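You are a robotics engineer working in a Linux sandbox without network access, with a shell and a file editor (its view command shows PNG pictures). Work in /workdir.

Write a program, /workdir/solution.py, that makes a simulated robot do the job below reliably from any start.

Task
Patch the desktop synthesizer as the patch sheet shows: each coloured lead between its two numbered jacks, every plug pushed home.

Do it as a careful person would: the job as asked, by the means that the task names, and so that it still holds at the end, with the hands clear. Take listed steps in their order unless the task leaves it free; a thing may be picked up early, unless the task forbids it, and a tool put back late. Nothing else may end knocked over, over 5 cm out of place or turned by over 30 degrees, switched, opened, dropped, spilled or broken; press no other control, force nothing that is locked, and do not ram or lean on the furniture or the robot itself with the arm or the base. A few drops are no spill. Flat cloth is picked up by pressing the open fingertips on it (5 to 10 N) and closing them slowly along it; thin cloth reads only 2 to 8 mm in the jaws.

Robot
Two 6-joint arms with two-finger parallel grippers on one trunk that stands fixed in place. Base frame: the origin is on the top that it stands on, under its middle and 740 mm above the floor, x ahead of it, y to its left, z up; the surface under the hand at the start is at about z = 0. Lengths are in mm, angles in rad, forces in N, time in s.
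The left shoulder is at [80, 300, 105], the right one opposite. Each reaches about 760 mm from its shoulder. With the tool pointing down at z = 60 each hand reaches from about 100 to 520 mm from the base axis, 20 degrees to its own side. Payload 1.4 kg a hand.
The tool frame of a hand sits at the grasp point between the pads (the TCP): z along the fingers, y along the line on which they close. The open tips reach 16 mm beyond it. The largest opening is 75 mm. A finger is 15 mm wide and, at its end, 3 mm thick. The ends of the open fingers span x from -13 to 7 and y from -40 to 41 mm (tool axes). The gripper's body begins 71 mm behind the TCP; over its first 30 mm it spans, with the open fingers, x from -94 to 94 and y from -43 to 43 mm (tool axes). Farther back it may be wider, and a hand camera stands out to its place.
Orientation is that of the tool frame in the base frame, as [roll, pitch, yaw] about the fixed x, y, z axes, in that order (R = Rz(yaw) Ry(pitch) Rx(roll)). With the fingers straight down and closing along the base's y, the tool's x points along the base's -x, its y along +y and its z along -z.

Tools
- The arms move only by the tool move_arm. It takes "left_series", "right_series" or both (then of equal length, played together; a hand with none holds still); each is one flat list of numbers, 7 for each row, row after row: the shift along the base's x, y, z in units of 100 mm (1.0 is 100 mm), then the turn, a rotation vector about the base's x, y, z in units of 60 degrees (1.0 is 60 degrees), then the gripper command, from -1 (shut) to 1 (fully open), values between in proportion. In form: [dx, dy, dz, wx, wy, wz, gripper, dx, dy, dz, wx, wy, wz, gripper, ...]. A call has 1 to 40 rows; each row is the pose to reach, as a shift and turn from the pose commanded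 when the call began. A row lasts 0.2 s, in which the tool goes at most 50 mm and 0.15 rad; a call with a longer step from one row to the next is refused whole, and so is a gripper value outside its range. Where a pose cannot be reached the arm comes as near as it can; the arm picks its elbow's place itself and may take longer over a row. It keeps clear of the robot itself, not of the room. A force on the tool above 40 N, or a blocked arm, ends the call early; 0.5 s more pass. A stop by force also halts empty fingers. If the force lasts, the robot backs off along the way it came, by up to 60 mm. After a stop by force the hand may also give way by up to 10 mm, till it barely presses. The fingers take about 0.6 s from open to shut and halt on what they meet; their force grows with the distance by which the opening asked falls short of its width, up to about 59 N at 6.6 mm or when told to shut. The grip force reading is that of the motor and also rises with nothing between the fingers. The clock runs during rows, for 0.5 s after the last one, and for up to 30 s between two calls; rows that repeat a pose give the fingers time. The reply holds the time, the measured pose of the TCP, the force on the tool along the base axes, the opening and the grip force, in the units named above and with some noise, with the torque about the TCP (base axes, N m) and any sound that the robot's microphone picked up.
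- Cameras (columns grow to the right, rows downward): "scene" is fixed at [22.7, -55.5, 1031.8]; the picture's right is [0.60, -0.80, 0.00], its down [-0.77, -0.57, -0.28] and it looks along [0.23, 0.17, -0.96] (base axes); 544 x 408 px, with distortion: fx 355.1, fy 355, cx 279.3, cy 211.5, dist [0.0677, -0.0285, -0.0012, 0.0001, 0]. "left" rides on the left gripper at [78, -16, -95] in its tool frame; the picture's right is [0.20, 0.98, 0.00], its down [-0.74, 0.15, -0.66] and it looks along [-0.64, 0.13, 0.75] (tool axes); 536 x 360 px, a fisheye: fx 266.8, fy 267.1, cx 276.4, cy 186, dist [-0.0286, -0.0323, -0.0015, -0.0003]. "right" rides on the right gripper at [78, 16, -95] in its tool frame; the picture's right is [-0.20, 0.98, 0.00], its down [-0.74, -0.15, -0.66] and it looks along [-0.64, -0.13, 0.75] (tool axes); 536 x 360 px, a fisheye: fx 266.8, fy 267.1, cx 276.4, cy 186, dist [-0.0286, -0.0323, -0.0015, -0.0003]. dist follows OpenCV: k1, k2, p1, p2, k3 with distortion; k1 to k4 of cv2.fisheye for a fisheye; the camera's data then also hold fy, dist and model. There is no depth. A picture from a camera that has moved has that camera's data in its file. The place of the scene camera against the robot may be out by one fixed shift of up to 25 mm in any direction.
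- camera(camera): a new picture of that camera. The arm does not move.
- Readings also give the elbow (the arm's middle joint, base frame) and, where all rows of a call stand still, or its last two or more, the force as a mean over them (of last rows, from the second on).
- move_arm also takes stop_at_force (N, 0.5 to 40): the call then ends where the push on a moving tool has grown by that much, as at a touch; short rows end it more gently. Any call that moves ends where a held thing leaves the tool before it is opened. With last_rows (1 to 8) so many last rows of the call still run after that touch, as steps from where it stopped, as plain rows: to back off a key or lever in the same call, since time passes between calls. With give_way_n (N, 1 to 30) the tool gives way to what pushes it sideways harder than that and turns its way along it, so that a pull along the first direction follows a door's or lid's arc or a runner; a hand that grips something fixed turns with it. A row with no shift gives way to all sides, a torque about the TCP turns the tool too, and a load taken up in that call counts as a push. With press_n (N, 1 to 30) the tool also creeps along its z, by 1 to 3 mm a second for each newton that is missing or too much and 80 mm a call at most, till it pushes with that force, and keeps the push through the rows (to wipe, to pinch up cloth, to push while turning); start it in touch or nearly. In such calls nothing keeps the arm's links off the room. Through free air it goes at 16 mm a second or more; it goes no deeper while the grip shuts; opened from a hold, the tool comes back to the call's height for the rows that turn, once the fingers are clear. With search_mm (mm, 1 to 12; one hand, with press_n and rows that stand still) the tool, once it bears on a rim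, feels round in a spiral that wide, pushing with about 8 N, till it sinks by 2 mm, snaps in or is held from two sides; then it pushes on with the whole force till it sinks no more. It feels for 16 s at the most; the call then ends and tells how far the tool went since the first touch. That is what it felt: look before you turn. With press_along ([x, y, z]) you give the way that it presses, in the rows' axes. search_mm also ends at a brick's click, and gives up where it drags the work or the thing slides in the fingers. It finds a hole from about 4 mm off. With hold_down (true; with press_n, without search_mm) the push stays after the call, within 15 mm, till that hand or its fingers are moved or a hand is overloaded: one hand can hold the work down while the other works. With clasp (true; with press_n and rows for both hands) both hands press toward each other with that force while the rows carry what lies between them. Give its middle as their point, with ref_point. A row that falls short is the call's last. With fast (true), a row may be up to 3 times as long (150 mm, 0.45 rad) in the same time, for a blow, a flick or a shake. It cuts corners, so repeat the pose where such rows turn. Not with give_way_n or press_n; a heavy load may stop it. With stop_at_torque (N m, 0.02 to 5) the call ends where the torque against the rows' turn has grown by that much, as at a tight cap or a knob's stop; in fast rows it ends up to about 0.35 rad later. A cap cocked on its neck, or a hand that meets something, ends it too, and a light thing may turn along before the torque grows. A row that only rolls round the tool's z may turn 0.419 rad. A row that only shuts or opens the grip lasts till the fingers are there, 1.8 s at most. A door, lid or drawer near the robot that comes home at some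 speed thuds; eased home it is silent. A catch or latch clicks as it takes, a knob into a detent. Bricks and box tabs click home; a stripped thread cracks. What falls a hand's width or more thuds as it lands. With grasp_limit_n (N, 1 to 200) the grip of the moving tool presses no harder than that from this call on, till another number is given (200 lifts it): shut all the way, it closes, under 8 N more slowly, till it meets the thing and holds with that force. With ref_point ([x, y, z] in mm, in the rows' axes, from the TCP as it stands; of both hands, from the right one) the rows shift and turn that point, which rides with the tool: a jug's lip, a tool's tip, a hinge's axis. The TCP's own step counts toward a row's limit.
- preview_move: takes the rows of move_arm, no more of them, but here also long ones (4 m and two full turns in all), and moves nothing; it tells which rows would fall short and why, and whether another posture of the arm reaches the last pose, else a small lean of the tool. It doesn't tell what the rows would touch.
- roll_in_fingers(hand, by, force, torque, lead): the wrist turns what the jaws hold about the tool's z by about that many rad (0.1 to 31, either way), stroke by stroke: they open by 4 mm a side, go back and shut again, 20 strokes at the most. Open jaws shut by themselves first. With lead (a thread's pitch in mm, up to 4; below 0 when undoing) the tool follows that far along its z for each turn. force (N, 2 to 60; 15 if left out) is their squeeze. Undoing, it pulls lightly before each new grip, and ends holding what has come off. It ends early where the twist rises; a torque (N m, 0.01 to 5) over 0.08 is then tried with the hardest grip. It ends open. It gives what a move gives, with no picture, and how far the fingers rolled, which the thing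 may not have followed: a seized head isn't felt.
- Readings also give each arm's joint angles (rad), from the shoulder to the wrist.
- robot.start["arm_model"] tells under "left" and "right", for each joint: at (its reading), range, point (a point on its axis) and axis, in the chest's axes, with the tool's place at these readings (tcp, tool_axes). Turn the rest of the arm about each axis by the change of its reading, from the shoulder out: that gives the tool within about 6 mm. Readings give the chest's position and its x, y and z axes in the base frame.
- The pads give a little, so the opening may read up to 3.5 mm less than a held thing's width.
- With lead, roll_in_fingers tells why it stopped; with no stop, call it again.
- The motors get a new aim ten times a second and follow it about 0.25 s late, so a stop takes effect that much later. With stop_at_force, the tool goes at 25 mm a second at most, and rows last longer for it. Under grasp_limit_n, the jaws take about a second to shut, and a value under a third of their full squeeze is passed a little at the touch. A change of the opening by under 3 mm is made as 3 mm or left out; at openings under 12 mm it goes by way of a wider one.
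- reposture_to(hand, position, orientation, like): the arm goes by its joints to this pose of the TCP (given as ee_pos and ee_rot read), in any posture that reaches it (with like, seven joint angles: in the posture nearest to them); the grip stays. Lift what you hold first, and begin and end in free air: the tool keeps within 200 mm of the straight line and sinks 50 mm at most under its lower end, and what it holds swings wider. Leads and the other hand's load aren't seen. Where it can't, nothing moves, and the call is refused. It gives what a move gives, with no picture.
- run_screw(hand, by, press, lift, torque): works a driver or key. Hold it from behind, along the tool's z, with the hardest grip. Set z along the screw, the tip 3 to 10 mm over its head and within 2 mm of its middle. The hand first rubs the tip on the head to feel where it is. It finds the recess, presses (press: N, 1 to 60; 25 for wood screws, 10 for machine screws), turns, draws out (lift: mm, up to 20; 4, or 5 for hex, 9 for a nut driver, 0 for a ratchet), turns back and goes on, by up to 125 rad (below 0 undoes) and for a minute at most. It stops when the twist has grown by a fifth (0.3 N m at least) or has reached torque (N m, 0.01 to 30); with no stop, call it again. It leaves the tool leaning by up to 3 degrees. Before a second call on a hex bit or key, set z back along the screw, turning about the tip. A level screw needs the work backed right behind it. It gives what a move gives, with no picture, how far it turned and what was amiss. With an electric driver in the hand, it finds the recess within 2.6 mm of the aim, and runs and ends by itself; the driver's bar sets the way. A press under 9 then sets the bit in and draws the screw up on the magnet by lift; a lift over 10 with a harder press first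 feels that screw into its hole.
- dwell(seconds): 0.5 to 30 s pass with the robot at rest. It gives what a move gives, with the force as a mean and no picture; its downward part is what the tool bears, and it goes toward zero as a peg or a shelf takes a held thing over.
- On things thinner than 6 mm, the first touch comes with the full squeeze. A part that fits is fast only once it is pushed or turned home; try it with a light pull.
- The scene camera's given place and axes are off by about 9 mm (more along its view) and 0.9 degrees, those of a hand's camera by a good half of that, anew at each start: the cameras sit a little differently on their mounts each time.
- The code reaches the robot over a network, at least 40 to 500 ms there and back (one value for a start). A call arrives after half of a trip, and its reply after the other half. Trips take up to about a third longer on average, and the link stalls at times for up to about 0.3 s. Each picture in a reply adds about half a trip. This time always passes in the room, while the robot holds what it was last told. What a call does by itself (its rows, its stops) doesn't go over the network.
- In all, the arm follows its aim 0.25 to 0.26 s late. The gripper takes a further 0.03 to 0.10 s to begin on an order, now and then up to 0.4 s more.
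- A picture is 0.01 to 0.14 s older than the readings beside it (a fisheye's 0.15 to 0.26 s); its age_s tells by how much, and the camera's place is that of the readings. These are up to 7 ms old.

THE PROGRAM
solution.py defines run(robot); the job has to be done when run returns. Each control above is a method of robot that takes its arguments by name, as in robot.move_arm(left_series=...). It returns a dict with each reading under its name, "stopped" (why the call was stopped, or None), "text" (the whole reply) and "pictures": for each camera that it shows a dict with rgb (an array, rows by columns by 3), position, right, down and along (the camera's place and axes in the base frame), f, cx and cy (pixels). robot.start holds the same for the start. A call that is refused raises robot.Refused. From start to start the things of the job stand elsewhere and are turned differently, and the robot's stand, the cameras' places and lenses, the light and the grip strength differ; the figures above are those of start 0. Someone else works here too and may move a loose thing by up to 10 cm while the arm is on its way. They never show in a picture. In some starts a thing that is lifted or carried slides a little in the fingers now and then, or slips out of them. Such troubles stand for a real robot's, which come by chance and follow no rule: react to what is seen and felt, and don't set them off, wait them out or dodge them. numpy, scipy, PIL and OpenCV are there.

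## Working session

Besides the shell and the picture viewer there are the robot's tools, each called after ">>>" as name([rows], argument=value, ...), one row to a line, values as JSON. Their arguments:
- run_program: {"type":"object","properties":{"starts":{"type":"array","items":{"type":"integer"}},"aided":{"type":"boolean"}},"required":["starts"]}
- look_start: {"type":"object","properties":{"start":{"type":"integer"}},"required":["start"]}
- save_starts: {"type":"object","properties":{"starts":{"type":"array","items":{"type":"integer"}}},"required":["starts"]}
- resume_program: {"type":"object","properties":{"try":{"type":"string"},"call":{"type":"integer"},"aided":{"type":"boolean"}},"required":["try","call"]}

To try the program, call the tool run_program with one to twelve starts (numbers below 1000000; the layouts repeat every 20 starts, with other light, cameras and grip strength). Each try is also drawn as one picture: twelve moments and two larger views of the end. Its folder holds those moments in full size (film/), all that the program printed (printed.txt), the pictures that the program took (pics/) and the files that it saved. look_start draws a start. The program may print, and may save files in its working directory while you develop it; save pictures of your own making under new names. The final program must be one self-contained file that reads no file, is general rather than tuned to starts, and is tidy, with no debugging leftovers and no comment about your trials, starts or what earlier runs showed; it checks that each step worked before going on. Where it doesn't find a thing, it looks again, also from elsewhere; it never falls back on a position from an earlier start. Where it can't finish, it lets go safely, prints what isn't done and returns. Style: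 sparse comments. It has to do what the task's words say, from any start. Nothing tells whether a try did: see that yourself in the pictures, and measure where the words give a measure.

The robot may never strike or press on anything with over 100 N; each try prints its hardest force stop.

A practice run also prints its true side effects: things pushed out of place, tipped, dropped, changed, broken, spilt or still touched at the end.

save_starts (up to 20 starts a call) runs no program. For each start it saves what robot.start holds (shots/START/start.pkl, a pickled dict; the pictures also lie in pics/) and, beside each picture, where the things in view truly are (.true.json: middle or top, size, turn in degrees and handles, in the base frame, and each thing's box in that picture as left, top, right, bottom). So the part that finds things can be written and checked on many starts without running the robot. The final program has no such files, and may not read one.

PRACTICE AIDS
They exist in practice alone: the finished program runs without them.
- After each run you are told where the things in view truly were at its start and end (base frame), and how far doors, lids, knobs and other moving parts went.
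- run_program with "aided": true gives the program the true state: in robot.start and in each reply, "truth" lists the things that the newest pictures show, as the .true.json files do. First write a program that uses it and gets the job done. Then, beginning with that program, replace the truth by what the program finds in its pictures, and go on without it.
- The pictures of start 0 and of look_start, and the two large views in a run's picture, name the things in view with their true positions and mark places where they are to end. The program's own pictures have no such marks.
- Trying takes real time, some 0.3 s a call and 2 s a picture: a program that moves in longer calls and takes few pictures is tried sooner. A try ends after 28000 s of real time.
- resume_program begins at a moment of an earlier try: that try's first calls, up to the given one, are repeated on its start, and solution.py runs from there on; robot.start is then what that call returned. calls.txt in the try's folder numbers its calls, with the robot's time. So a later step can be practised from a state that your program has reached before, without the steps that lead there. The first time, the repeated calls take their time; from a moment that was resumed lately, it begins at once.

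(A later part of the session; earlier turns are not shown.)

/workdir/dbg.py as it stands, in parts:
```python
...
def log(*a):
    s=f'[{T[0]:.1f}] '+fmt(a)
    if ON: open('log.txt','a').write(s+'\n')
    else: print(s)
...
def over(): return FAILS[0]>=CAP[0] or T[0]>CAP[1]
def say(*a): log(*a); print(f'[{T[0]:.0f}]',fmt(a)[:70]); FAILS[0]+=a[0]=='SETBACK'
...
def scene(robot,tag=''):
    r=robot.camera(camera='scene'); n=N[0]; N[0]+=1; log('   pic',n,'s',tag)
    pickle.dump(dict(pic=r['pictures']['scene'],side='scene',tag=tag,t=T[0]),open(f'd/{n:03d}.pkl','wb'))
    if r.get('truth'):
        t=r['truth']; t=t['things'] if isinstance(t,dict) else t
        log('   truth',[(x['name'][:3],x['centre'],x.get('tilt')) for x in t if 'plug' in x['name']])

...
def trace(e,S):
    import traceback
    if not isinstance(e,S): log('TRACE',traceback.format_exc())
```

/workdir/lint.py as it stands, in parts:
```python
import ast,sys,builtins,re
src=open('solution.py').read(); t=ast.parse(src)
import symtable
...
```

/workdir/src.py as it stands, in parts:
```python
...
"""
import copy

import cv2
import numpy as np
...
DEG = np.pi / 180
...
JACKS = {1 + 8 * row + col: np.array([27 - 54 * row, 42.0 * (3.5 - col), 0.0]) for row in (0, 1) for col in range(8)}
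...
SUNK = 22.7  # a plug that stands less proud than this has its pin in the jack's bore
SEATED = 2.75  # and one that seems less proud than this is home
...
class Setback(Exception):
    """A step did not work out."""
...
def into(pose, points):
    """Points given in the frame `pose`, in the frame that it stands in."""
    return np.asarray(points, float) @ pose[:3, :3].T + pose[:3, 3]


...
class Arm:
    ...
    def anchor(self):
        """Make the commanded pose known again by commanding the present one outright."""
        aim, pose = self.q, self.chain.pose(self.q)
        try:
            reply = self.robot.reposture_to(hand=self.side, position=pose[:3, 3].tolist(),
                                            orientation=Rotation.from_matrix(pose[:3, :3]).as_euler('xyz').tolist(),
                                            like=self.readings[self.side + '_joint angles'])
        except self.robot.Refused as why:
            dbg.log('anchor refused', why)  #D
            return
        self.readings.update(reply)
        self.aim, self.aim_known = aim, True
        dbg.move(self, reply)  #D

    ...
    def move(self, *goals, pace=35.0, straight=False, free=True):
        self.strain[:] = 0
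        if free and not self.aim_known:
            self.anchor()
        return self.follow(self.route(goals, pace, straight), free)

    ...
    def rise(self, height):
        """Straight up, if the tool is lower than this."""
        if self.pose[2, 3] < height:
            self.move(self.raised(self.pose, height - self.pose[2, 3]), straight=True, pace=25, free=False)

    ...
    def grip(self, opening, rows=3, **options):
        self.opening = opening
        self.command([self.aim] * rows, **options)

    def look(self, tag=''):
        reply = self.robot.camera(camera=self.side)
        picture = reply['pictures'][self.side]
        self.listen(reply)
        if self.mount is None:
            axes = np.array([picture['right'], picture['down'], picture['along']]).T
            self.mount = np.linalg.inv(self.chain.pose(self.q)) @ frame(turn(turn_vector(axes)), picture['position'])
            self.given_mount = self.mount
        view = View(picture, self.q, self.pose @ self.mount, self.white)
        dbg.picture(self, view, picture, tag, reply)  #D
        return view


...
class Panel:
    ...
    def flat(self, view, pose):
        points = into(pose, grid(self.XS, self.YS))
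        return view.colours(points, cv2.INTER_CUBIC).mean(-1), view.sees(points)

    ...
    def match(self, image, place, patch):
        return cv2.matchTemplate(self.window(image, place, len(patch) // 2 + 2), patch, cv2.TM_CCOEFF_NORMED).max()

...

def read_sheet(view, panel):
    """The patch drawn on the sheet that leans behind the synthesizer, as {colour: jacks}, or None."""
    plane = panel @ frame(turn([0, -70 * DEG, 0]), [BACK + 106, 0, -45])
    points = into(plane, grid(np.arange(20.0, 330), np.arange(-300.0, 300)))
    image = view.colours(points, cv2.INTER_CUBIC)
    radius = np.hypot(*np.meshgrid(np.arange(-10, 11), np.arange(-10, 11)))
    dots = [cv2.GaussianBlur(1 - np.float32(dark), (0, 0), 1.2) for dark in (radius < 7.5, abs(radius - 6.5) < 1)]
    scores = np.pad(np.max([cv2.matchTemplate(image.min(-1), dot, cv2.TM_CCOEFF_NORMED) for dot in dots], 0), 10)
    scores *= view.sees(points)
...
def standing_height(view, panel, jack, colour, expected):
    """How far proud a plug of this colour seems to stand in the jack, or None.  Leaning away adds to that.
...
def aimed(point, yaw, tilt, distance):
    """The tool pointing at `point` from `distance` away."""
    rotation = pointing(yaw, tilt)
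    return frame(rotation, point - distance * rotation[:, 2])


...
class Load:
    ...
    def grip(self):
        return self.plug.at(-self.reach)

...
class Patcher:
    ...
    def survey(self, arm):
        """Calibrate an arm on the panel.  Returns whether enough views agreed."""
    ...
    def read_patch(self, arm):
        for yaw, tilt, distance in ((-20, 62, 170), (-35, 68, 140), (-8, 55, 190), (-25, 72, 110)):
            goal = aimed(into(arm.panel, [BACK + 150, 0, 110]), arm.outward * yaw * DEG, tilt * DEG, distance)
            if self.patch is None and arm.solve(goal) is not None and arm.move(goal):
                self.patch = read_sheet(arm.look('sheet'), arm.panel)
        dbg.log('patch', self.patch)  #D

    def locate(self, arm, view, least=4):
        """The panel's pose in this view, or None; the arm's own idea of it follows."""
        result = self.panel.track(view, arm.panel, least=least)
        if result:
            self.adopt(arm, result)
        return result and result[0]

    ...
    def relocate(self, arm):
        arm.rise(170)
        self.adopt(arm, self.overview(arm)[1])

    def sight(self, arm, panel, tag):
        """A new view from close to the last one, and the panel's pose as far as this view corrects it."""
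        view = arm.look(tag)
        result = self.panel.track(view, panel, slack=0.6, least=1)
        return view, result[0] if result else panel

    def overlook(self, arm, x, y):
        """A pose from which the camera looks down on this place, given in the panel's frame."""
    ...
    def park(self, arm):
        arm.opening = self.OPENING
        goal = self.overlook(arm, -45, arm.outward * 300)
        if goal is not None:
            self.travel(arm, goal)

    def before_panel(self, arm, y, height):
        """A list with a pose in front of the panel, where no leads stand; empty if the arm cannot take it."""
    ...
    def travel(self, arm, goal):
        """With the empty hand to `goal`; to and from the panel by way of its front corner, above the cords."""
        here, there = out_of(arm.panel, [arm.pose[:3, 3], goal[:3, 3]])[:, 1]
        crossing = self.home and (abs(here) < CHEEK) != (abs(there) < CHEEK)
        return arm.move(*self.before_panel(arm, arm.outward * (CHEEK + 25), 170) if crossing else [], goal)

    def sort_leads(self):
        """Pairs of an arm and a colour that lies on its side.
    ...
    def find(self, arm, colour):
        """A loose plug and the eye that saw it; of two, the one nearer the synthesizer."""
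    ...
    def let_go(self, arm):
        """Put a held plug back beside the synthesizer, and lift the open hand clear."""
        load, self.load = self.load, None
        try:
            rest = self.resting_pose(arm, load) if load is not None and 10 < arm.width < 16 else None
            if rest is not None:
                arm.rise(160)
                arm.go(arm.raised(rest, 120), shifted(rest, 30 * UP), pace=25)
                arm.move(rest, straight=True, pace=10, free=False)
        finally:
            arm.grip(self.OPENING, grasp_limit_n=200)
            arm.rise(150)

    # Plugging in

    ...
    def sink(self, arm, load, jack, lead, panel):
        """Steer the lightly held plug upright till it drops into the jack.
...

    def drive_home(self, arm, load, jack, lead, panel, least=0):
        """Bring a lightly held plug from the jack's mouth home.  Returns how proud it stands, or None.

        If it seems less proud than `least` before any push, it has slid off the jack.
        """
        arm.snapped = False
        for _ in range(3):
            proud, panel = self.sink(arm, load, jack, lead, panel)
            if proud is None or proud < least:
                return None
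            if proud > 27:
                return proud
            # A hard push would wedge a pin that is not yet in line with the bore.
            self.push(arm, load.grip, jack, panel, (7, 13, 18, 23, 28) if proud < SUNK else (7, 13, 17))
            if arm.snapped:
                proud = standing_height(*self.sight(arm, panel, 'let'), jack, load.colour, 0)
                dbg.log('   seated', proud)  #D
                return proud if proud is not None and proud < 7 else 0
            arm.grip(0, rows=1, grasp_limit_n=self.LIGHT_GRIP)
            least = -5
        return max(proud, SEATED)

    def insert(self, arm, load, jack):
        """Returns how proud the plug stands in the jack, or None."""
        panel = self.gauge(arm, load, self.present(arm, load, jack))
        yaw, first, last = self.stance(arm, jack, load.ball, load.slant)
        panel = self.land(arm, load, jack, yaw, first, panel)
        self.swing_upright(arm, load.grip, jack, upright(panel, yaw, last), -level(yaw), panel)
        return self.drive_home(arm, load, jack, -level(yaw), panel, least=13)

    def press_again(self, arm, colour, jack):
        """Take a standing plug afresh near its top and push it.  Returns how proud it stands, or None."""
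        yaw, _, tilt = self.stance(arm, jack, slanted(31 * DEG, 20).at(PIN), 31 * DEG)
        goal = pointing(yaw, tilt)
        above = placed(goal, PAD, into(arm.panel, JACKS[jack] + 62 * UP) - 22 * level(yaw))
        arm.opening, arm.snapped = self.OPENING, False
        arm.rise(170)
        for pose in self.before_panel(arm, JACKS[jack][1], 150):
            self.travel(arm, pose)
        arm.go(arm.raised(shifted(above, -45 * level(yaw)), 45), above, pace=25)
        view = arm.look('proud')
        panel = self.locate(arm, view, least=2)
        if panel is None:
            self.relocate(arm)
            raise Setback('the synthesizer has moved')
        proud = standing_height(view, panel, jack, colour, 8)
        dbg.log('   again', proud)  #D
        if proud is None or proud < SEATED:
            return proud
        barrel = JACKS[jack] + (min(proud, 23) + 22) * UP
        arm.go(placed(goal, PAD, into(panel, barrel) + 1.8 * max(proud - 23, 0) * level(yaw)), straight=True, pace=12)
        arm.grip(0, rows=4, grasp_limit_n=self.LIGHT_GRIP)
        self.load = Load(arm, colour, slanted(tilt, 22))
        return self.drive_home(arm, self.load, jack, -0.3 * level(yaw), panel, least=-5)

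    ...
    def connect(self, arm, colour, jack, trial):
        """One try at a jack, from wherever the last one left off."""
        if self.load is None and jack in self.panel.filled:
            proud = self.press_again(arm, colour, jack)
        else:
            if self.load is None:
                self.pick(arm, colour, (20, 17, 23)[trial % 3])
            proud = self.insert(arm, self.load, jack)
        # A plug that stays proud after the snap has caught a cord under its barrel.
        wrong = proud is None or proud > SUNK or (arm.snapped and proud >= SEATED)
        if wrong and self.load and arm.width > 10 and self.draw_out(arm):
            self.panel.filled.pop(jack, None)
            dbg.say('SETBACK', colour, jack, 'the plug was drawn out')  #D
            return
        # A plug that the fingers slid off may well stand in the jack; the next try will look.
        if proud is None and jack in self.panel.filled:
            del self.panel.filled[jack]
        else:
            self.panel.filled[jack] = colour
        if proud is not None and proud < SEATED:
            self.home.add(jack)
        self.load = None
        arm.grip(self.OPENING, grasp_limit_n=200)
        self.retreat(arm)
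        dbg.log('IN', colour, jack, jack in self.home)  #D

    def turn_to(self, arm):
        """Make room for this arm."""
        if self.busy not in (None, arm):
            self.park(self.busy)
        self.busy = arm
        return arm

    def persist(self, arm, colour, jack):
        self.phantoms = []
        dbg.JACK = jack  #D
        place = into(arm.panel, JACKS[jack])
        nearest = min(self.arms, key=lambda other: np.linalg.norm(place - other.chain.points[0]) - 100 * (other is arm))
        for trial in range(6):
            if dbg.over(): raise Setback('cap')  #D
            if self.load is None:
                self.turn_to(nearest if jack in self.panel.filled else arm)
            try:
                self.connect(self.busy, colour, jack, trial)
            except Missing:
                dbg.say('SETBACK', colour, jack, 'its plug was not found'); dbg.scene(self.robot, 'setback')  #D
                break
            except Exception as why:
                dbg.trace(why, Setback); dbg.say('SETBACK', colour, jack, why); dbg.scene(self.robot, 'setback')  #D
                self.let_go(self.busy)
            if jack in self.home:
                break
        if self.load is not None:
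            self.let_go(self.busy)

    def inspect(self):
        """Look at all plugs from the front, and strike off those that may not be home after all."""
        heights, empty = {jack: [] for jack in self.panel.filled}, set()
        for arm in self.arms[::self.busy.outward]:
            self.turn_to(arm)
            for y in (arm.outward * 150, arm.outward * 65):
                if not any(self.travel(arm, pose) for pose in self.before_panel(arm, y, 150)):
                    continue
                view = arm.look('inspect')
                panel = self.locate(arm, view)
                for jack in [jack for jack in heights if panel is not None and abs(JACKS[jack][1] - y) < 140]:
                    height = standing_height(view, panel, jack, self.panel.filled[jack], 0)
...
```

```bash
cd /workdir; python - <<'E'
def sub(path,old,new):
    s=open(path).read(); assert s.count(old)==1,(old,s.count(old)); open(path,'w').write(s.replace(old,new))
C,V,J='p1_core.py','p2_vision.py','p3_job.py'
s=open(J).read(); i=s.index('    def turn_to(self, arm):')
s=s[:i]+'''    def turn_to(self, arm):
        """Make room for this arm."""
        if self.busy not in (None, arm):
            self.park(self.busy)
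        self.busy = arm

    def persist(self, arm, colour, jack):
        """Try a jack till its plug is home; the other arm helps to look for a plug that this one cannot find."""
        self.phantoms, seekers = [], [arm, self.arms[arm.outward > 0]]
        dbg.JACK = jack  #D
        place = into(arm.panel, JACKS[jack])
        nearest = min(self.arms, key=lambda other: np.linalg.norm(place - other.chain.points[0]) - 100 * (other is arm))
        for trial in range(6):
            if dbg.over(): raise Setback('cap')  #D
            try:
                if self.load is None:
                    self.turn_to(nearest if jack in self.panel.filled else seekers[0])
                self.connect(self.busy, colour, jack, trial)
            except Exception as why:
                dbg.trace(why, Setback); dbg.say('SETBACK', colour, jack, why); dbg.scene(self.robot, 'setback')  #D
                print(f'Setback with the {colour} lead at jack {jack}: {why}')  #F
                self.let_go(self.busy)
                if isinstance(why, Missing):
                    seekers.pop(0)
            if jack in self.home or not seekers:
                break
        if self.load is not None:
            self.let_go(self.busy)

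    def readings(self, arm, y):
        """From the front at `y`: how proud the plugs stand whose feet show, and which of the jacks seem empty."""
        for _ in range(2):
            if not any(self.travel(arm, pose) for pose in self.before_panel(arm, y, 150)):
                break
            view = arm.look('inspect')
            panel = self.locate(arm, view)
            if panel is None:
                self.relocate(arm)
                continue
            heights, empty, image = {}, set(), self.panel.flat(view, panel)[0]
            for jack, colour in self.panel.filled.items():
                if abs(JACKS[jack][1] - y) < 140:
                    low, high = (standing_height(view, panel, jack, colour, expected) for expected in (0, SUNK))
                    if low is not None and high is not None and abs(high - low) < 2:
                        heights[jack] = low
                    elif self.panel.match(image, JACKS[jack], self.panel.ring) > 0.86:
                        empty.add(jack)
            return heights, empty
        return {}, set()

    def inspect(self):
        """Look at all plugs, and strike off those that may not be home after all."""
        seen = []
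        for arm in self.arms[::self.busy.outward]:
            self.turn_to(arm)
            seen += [self.readings(arm, arm.outward * y) for y in (150, 65)]
        dbg.log('INSPECT', {jack: [float(h[jack]) for h, _ in seen if jack in h] for jack in self.panel.filled}, [e for _, e in seen])  #D
        popped = any(arm.popped for arm in self.arms)
        for jack, colour in self.panel.filled.items():
            heights = [heights[jack] for heights, _ in seen if jack in heights]
            # From here the far row and the white plugs seem a little prouder than they are.
            limit = SEATED + (1.5 if JACKS[jack][0] > 0 or colour == 'white' else 0.5)
            if heights:
                doubtful = min(heights) > limit or (popped and max(heights) > 8)
            else:
                doubtful = popped or any(jack in empty for _, empty in seen)
            if doubtful:
                self.home.discard(jack)
        for arm in self.arms:
            arm.popped = False

    def missing(self, colour):
        return [jack for jack in self.patch[colour] if jack not in self.home]

    def patch_lead(self, arm, colour):
        """Plug in the nearer end first, or the front one where the lead runs askew; so the loop leans backward."""
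        first, second = (JACKS[jack] for jack in self.patch[colour])
        skew = first[1] != second[1]
        for jack in sorted(self.missing(colour), key=lambda jack: skew * JACKS[jack][0] - arm.outward * JACKS[jack][1]):
            self.persist(arm, colour, jack)
        dbg.scene(self.robot, colour)  #D

    def work(self):
        for arm in self.arms:
            arm.move(aimed(np.array([275, arm.outward * 320, 20]), 0, 10 * DEG, 150))
        for arm in self.arms:
            if not any(self.survey(arm) for _ in range(3)):
                raise Setback('the views of the panel do not agree')
            self.read_patch(arm)
            self.park(arm)
        if self.patch is None:
            raise Setback('the patch sheet could not be read')
        leads, rounds = self.sort_leads(), dict.fromkeys(self.patch, 0)

        def due():
            return [(arm, colour) for arm, colour in leads if self.missing(colour) and rounds[colour] < 3]

        while due():
            arm, colour = due()[0]
            rounds[colour] += 1
            self.patch_lead(arm, colour)
            if not due() or any(arm.popped for arm in self.arms):
                with suppress(Setback):
                    self.inspect()

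    def clear_hands(self):
        if self.load is not None:
            self.let_go(self.busy)
        if self.busy is not None:
            with suppress(Setback):
                self.park(self.busy)
        for arm in self.arms:
            with suppress(Setback):
                arm.rise(230)
        dbg.scene(self.robot, 'end')  #D


def run(robot):
    patcher = Patcher(robot)
    try:
        patcher.work()
    except (Setback, robot.Refused) as why:
        print('Not done:', why)
    finally:
        patcher.clear_hands()
    for colour in patcher.patch or ():
        for jack in patcher.missing(colour):
            print(f'Not done: the {colour} lead is not home in jack {jack}')
'''
open(J,'w').write(s)
sub(C,"import copy\n","import copy\nfrom contextlib import suppress\n")
sub(J,'''        try:
            rest = self.resting_pose''','''        with suppress(Setback):
            rest = self.resting_pose''')
sub(J,'''        finally:
            arm.grip(self.OPENING, grasp_limit_n=200)
            arm.rise(150)
''','''        arm.grip(self.OPENING, grasp_limit_n=200)
        with suppress(Setback):
            arm.rise(150)
''')
sub(J,"goal = self.overlook(arm, -45, arm.outward * 300)","goal = self.overlook(arm, -45, arm.outward * (370 if self.home else 300))")
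sub(J,'''    def drive_home(self, arm, load, jack, lead, panel, least=0):
        """Bring a lightly held plug from the jack's mouth home.  Returns how proud it stands, or None.

        If it seems less proud than `least` before any push, it has slid off the jack.
        """
        arm.snapped = False
        for _ in range(3):
            proud, panel = self.sink(arm, load, jack, lead, panel)
            if proud is None or proud < least:
                return None
            if proud > 27:
                return proud
''','''    def drive_home(self, arm, load, jack, lead, panel):
        """Bring a lightly held plug from the jack's mouth home.  Returns how proud it stands, or None."""
        arm.snapped, stood = False, jack in self.panel.filled
        for pushes in range(3):
            proud, panel = self.sink(arm, load, jack, lead, panel)
            # A new plug that seems deep in before any push has slid off the jack.
            if proud is None or proud < (-5 if stood or pushes else 13):
                return None
            if proud > 27 or (proud < SEATED and stood and pushes):
                return proud
''')
sub(J,"            least = -5\n","")
sub(J,", panel, least=13)",", panel)")
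sub(J,", panel, least=-5)",", panel)")
sub(J,'''        # A plug that stays proud after the snap has caught a cord under its barrel.
        wrong = proud is None or proud > SUNK or (arm.snapped and proud >= SEATED)
''','''        # A plug that stops just short of home has caught a cord under its barrel.
        wrong = proud is None or proud > SUNK or SEATED <= proud < 7
''')
sub(J,"""            dbg.say('SETBACK', colour, jack, 'the plug was drawn out')  #D
""","""            dbg.say('SETBACK', colour, jack, 'the plug was drawn out')  #D
            print(f'Setback with the {colour} lead at jack {jack}: the plug would not go in')  #F
""")
E
cat > build.py <<'E'
import sys,re
s=''.join(open(p).read() for p in ['p1_core.py','p2_vision.py','p3_job.py'])
final=sys.argv[1]=='final'
s='\n'.join(l for l in s.split('\n') if not l.rstrip().endswith('#D' if final else '#F')).replace('  #F','')
if final:
    s=re.sub(r"\.look\('[^']*'\)",'.look()',s).replace("look(self, tag='')",'look(self)').replace('self.robot.Refused as why:','self.robot.Refused:')
    s=re.sub(r"(self\.sight\(arm, panel), '[^']*'\)",r'\1)',s).replace('sight(self, arm, panel, tag)','sight(self, arm, panel)').replace('arm.look(tag)','arm.look()')
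    assert 'dbg' not in s and 'tag' not in s
open('solution.py','w').write(s); open('src.py','w').write(s); compile(s,'s','exec'); print(len(s.split('\n')),'lines')
E
sed -i 's/^FAILS=\[0\]; CAP=.*/FAILS=[0]; CAP=(8,1450)/' dbg.py
python build.py final; python lint.py | tail; awk 'length>120' solution.py | wc -l; python build.py dev; cat /tmp/geo.py
```

```text
1643 lines
args? grip 1431
args? placed 1461
args? placed 1104
args? placed 1210
args? placed 1294
args? placed 1212
args? placed 1358
args? placed 1391
args? placed 1411
never used run
12
1684 lines
import sys,time; sys.path.insert(0,'/workdir')
from off import *
class R:
    start=ST; camera=lambda camera: ST
    preview_move=staticmethod(lambda **k: dict(text=''))
TR=[]
def command(self,aims,**o):
    q=aims[-1]; TR.extend([self.pose_at(a)[:3,3] for a in aims]); a=np.zeros(7); a[JOINTS]=q; self.readings[self.side+'_joint angles']=a; self.aim=q; self.aim_known=True; return True
Arm.command=command; Arm.anchor=lambda s:None
P=Patcher(R); [a.look() for a in P.arms]; P.patch=dict(r=[1,2],o=[7,14],g=[5,10],p=[3,15],w=[8,16],b=[12,13],y=[9,11])
G=[]; dbg.log=lambda *a:G.append(a)
for a in P.arms: a.play*=0
seq=[(0,1,'r'),(0,2,'r'),(1,14,'o'),(1,7,'o'),(0,10,'g'),(0,5,'g'),(1,15,'p'),(1,3,'p'),(1,8,'w'),(1,16,'w'),(0,12,'b'),(0,13,'b'),(0,9,'y'),(0,11,'y')]
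for c in ((270,0),(320,100),(270,100),(270,-100),(320,-50)):
    P.panel.filled={}; P.home=set(); out=''; t=time.time()
    for a in P.arms: a.panel=frame(np.eye(3),[*c,50])
    for k,j,col in seq:
        a=P.arms[k]; P.park(a); a.move(frame(pointing(0,-20*DEG),into(a.panel,[0,a.outward*300,15])))
        L=Load(a,col,slanted(67*DEG,19)); G.clear()
        a.look=lambda t:None; L.see=lambda v:1; P.locate=lambda *a,**k:np.eye(4)
        try:
            P.present(a,L,j); g=[x for x in G if 'carry' in x[0]][0]; s=[x for x in G if 'stance' in x[0]][0][1]
            out+=f' {j}:{s[0]:.0f}/{s[2]:.0f}c{g[1]}/{g[2]:.0f}'
            a.move(placed(pointing(s[0]*DEG,s[2]*DEG),PAD,into(a.panel,JACKS[j]+20*UP))); P.panel.filled[j]=col; P.home.add(j); P.retreat(a); e=out_of(a.panel,a.pose[:3,3]); out+='' if e[0]<-90 and e[2]>150 else f'(exit {e[0]:.0f},{e[2]:.0f})'
        except Setback as e: out+=f' {j}:!!{e}'
    print(c,out,'%.1fs'%(time.time()-t))
    print('   ',[[out_of(a.panel,p[:3,3]).round().astype(int).tolist()+[int(np.degrees(np.arccos(-p[2,2])))] for p in P.before_panel(a,a.outward*y,h)] for a in P.arms for y,h in((213,170),(213,120),(150,150))])
```

```bash
cd /workdir && wc -l p1_core.py p2_vision.py p3_job.py && cat build.py && cat p1_core.py
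```

```text
  353 p1_core.py
  468 p2_vision.py
  864 p3_job.py
 1685 total
import sys,re
s=''.join(open(p).read() for p in ['p1_core.py','p2_vision.py','p3_job.py'])
final=sys.argv[1]=='final'
s='\n'.join(l for l in s.split('\n') if not l.rstrip().endswith('#D' if final else '#F')).replace('  #F','')
if final:
    s=re.sub(r"\.look\('[^']*'\)",'.look()',s).replace("look(self, tag='')",'look(self)').replace('self.robot.Refused as why:','self.robot.Refused:')
    s=re.sub(r"(self\.sight\(arm, panel), '[^']*'\)",r'\1)',s).replace('sight(self, arm, panel, tag)','sight(self, arm, panel)').replace('arm.look(tag)','arm.look()')
    assert 'dbg' not in s and 'tag' not in s
open('solution.py','w').write(s); open('src.py','w').write(s); compile(s,'s','exec'); print(len(s.split('\n')),'lines')
"""Patch the synthesizer as its patch sheet shows.

Each plug is found with a hand camera and picked off the mat.  Its tip is steered into the mouth of its jack
by sight, the hand swings it upright there in a light grip and pushes it home.  Millimetres and radians.
"""
import copy
from contextlib import suppress

import cv2
import numpy as np
from scipy import ndimage
from scipy.optimize import least_squares
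from scipy.spatial.transform import Rotation
import sys; sys.path.insert(0, '/workdir'); import dbg  #D

DEG = np.pi / 180
UP = np.array([0.0, 0.0, 1.0])

# The synthesizer, in a frame on its panel midway between the jacks.
PANEL_HEIGHT, MAT = 50.0, -42.0
JACKS = {1 + 8 * row + col: np.array([27 - 54 * row, 42.0 * (3.5 - col), 0.0]) for row in (0, 1) for col in range(8)}
FRONT, BACK, CHEEK = -66.0, 104.0, 188.0

# A plug, along its axis from the barrel's front face.
PIN, PIN_RADIUS, BARREL, BARREL_RADIUS = 29.5, 3.05, 32.0, 6.8
SUNK = 22.7  # a plug that stands less proud than this has its pin in the jack's bore
SEATED = 2.75  # and one that seems less proud than this is home

HUES = {'red': (-4, 13), 'orange': (23, 9), 'yellow': (55, 18), 'green': (139, 22), 'blue': (224, 22), 'purple': (270, 22)}

PAD = np.array([-0.5, 0.0, 10.0])
FINGERTIPS = np.array([[4.0, -39.3, 16.0], [4.0, 39.3, 16.0]])
JOINTS = [0, 1, 3, 4, 5, 6]
JOINT_PLAY = np.array([0.3, 0.65, 0.55, 0.35, 0.45, 0.37]) * DEG
JOINT_STIFFNESS = np.array([80.0, 80.0, 80.0, 10.0, 10.0, 10.0]) * 1000


class Setback(Exception):
    """A step did not work out."""


class Missing(Setback):
    """What was looked for is nowhere to be seen."""


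def turn(vector):
    return Rotation.from_rotvec(vector).as_matrix()


def turn_vector(matrix):
    return Rotation.from_matrix(matrix).as_rotvec()


def frame(rotation, origin):
    pose = np.eye(4)
    pose[:3, :3], pose[:3, 3] = rotation, origin
    return pose


def nudge(six):
    return frame(turn(six[3:6]), six[:3])


def shifted(pose, by):
    return frame(pose[:3, :3], pose[:3, 3] + by)


def into(pose, points):
    """Points given in the frame `pose`, in the frame that it stands in."""
    return np.asarray(points, float) @ pose[:3, :3].T + pose[:3, 3]


def out_of(pose, points):
    return (np.asarray(points, float) - pose[:3, 3]) @ pose[:3, :3]


def unit(vectors):
    return vectors / np.maximum(np.linalg.norm(vectors, axis=-1, keepdims=True), 1e-9)


def heading(vector):
    return np.arctan2(vector[1], vector[0])


def level(yaw):
    return np.array([np.cos(yaw), np.sin(yaw), 0.0])


def pointing(yaw, tilt):
    """Fingers down, then swung by `tilt` towards the heading `yaw`; the camera trails behind."""
    return turn([0, 0, yaw]) @ turn([0, -tilt, 0]) @ np.diag([-1.0, 1.0, -1.0])


class Chain:
    """Kinematics of one arm."""

    def __init__(self, start, side):
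        model, chest = start['arm_model'][side], np.array(start['chest position'])
        self.at = np.array(model['at'])[JOINTS]
        self.low, self.high = np.array(model['range'])[JOINTS].T
        self.points = np.array(model['point'])[JOINTS] + chest
        self.axes = unit(np.array(model['axis'])[JOINTS])
        self.tool = frame(turn(turn_vector(np.array(model['tool_axes']).T)), np.array(model['tcp']) + chest)

    def _links(self, q):
        pose, points, axes = np.eye(4), [], []
        for point, axis, rotation in zip(self.points, self.axes, turn(self.axes * (q - self.at)[:, None])):
            points.append(into(pose, point))
            axes.append(pose[:3, :3] @ axis)
            pose = pose @ frame(rotation, point - rotation @ point)
        return pose @ self.tool, np.array(points), np.array(axes)

    def pose(self, q):
        return self._links(q)[0]

    def jacobian(self, q, point):
        _, points, axes = self._links(q)
        return np.vstack([np.cross(axes, point - points).T, axes.T])

    def solve(self, goal, q):
        """Joint angles for a pose, and by how much they miss it."""
        weight = np.array([1, 1, 1, 200, 200, 200])
        for _ in range(40):
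            pose, points, axes = self._links(q)
            error = weight * np.r_[goal[:3, 3] - pose[:3, 3], turn_vector(goal[:3, :3] @ pose[:3, :3].T)]
            if np.linalg.norm(error) < 0.03:
                break
            jac = weight[:, None] * np.vstack([np.cross(axes, pose[:3, 3] - points).T, axes.T])
            step = np.linalg.solve(jac.T @ jac + 30 * np.eye(6), jac.T @ error)
            q = np.clip(q + step * min(1, 0.5 / np.abs(step).max()), self.low, self.high)
        return q, np.linalg.norm(error)


class Arm:
    """Moves one arm in calibrated coordinates and makes up for the play that friction gives its joints."""

    def __init__(self, robot, side, readings):
        self.robot, self.side, self.readings = robot, side, readings
        self.outward = 1 if side == 'left' else -1
        self.chain = Chain(robot.start, side)
        self.offsets, self.mount, self.given_mount = np.zeros(6), None, None
        self.panel, self.white = None, np.ones(3)
        self.sag, self.play, self.strain = np.zeros(6), JOINT_PLAY.copy(), np.zeros(6)
        self.aim, self.aim_known = self.q, False
        self.opening, self.snapped, self.popped = 75.0, False, False

    @property
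    def q(self):
        return np.array(self.readings[self.side + '_joint angles'])[JOINTS]

    @property
    def pose(self):
        return self.pose_at(self.q)

    @property
    def width(self):
        return self.readings[self.side + '_grip_width']

    @property
    def force(self):
        return np.array(self.readings[self.side + '_contact_force'])

    @property
    def snagged(self):
        """Whether something holds the hand back, in free air."""
        return self.force[2] < -6.5 or np.linalg.norm(self.force) > 11

    def pose_at(self, q):
        return self.chain.pose(q + self.offsets)

    def bearing(self, point):
        return heading(point - self.chain.points[0])

    def seed(self, goal):
        return np.r_[self.bearing(goal[:3, 3]), 0.4, 1.4, 1.2, 1.57, 0]

    def solve(self, goal, margin=2.5 * DEG):
        """Joint readings that put the tool at `goal`, or None."""
        q, miss = self.chain.solve(goal, self.seed(goal))
        q = q - self.offsets
        inside = np.all(q > self.chain.low + margin) and np.all(q < self.chain.high - margin)
        return q if miss < 0.5 and inside else None

    def nearest(self, goal, seed):
        q, miss = self.chain.solve(goal, seed + self.offsets)
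        if miss > 25:
            raise Setback('out of reach')
        q = q - self.offsets
        return np.clip(q, self.chain.low + 0.5 * DEG, self.chain.high - 0.5 * DEG)

    def _rows(self, aims):
        base, rows = self.chain.pose(self.aim), []
        for aim in aims:
            pose = self.chain.pose(aim)
            rows += [*(pose[:3, 3] - base[:3, 3]) / 100, *turn_vector(pose[:3, :3] @ base[:3, :3].T) / (60 * DEG),
                     self.opening / 37.5 - 1]
        return {self.side + '_series': [float(value) for value in rows]}

    def _steps(self, start, end, length, angle):
        """Joint angles from `start` to `end`, in steps no longer than given."""
        count = 1
        while True:
            path = np.linspace(start, end, count + 1)
            poses = np.array([self.chain.pose(q) for q in path])
            moves = np.linalg.norm(np.diff(poses[:, :3, 3], axis=0), axis=1)
            turns = Rotation.from_matrix(poses[1:, :3, :3] @ poses[:-1, :3, :3].transpose(0, 2, 1)).magnitude()
            excess = max(moves.max() / length, turns.max() / angle)
            if excess <= 1:
                return list(path[1:])
            count = max(count + 1, int(count * excess))

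    def listen(self, reply):
        """A plug snaps as it goes home and pops as it is pulled."""
        heard = reply.get('text', '').partition('heard:')[2]
        self.snapped |= 'snap' in heard
        self.popped |= 'pop' in heard

    def command(self, aims, **options):
        """Send joint aims as they are.  Returns whether the arm took all of them."""
        rows = []
        for aim in aims:
            aim = np.clip(aim, self.chain.low + 0.1 * DEG, self.chain.high - 0.1 * DEG)
            rows += self._steps(rows[-1] if rows else self.aim, aim, 47, 0.145)
        for first in range(0, len(rows), 40):
            part = rows[first:first + 40]
            reply = self.robot.move_arm(**self._rows(part), **options)
            self.readings.update(reply)
            self.aim = part[-1]
            self.listen(reply)
            dbg.move(self, reply)  #D
            if reply['stopped'] or 'out of reach' in reply['text']:
                self.aim, self.aim_known = self.q, False
                return False
        return True

    def anchor(self):
        """Make the commanded pose known again by commanding the present one outright."""
        aim, pose = self.q, self.chain.pose(self.q)
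        try:
            reply = self.robot.reposture_to(hand=self.side, position=pose[:3, 3].tolist(),
                                            orientation=Rotation.from_matrix(pose[:3, :3]).as_euler('xyz').tolist(),
                                            like=self.readings[self.side + '_joint angles'])
        except self.robot.Refused as why:
            dbg.log('anchor refused', why)  #D
            return
        self.readings.update(reply)
        self.aim, self.aim_known = aim, True
        dbg.move(self, reply)  #D

    def windup(self, q, point, force):
        """How far the aims of the soft joints must lie beyond `q` to exert `force` at `point`."""
        return force @ self.chain.jacobian(q + self.offsets, point)[:3] / JOINT_STIFFNESS

    def reaches(self, *goals, push=0.0, margin=2.5 * DEG):
        """Whether the tool can take these poses clear of the robot, and push down in the last one."""
        aims = [self.solve(goal, margin) for goal in goals]
        if any(aim is None for aim in aims):
            return False
        aims.append(aims[-1] + self.windup(aims[-1], goals[-1][:3, 3], -push * UP))
        text = self.robot.preview_move(**self._rows(aims))['text']
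        if 'short' in text: dbg.log('   preview', text)  #D
        return "robot's body" not in text

    def follow(self, path, free=True, hold=1, loads=None):
        """Take the joints along `path`; each aim leads by the joint's play in the way that it turns.

        `loads` gives for each step a point and the force that the soft joints are wound up to exert there.
        """
        start = last = self.q
        way, aims = np.zeros(6), []
        for index, q in enumerate(path):
            moving = np.abs(q - last) > 0.06 * DEG
            way = np.where(moving, np.sign(q - last), way)
            last = np.where(moving, q, last)
            aims.append(q + self.sag + self.strain + way * self.play)
            if loads is not None:
                aims[-1] += self.windup(q, *loads[index])
        done = self.command(aims + aims[-1:] * hold)
        if done and free and self.aim_known:
            moved = (way != 0) & (np.abs(self.q - start) > 0.2 * DEG)
            surprise = np.clip(path[-1] - self.q, -0.6 * DEG, 0.6 * DEG) * moved
            self.sag += 0.25 * surprise
            self.play = np.clip(self.play + 0.08 * way * surprise, 0.6 * JOINT_PLAY, 1.6 * JOINT_PLAY)
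        return done

    def route(self, goals, pace=35.0, straight=False):
        """A joint path through the poses `goals` that starts and ends gently."""
        path = [self.q]
        for goal in goals:
            if straight:
                start = self.pose_at(path[-1])
                shift, swing = goal[:3, 3] - start[:3, 3], turn_vector(goal[:3, :3] @ start[:3, :3].T)
                count = int(max(np.linalg.norm(shift) / 15, np.linalg.norm(swing) / 0.1)) + 1
                for part in np.linspace(0, 1, count + 1)[1:]:
                    pose = frame(turn(part * swing) @ start[:3, :3], start[:3, 3] + part * shift)
                    path.append(self.nearest(pose, path[-1]))
            else:
                path += self._steps(path[-1], self.nearest(goal, self.seed(goal) - self.offsets), 15, 0.1)
        poses = np.array([self.pose_at(q) for q in path])
        if poses[:, 2, 3].min() < min(pose[2, 3] for pose in [poses[0], *goals]) - 20:
            raise Setback('the way there dips too low')
        moves = np.linalg.norm(np.diff(poses[:, :3, 3], axis=0), axis=1) / pace
        turns = Rotation.from_matrix(poses[1:, :3, :3] @ poses[:-1, :3, :3].transpose(0, 2, 1)).magnitude() / 0.125
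        clock = np.r_[0, np.cumsum(np.maximum(moves, turns) + 1e-6)]
        speeds = np.ones(int(clock[-1] + 1.9) + 1)
        speeds[0], speeds[-2:] = 0.5, speeds[-2:] * [0.6, 0.25]
        times = clock[-1] * np.cumsum(speeds) / speeds.sum()
        return list(np.array([np.interp(times, clock, joint) for joint in np.array(path).T]).T)

    def move(self, *goals, pace=35.0, straight=False, free=True):
        self.strain[:] = 0
        if free and not self.aim_known:
            self.anchor()
        return self.follow(self.route(goals, pace, straight), free)

    def go(self, *goals, **options):
        if not self.move(*goals, **options):
            raise Setback('the arm was stopped on its way')

    def raised(self, pose, by):
        """`pose` lifted, with the fingers swung forward as far as the wrist needs for that."""
        across = np.cross(level(self.bearing(pose[:3, 3])), UP)
        for lean in np.arange(0, 60, 5) * DEG:
            goal = frame(turn(lean * across) @ pose[:3, :3], pose[:3, 3] + by * UP)
            if self.solve(goal) is not None:
                return goal
        return pose

    def rise(self, height):
        """Straight up, if the tool is lower than this."""
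        if self.pose[2, 3] < height:
            self.move(self.raised(self.pose, height - self.pose[2, 3]), straight=True, pace=25, free=False)

    def relax(self):
        self.command([self.q + self.sag] * 2)

    def grip(self, opening, rows=3, **options):
        self.opening = opening
        self.command([self.aim] * rows, **options)

    def look(self, tag=''):
        reply = self.robot.camera(camera=self.side)
        picture = reply['pictures'][self.side]
        self.listen(reply)
        if self.mount is None:
            axes = np.array([picture['right'], picture['down'], picture['along']]).T
            self.mount = np.linalg.inv(self.chain.pose(self.q)) @ frame(turn(turn_vector(axes)), picture['position'])
            self.given_mount = self.mount
        view = View(picture, self.q, self.pose @ self.mount, self.white)
        dbg.picture(self, view, picture, tag, reply)  #D
        return view
```

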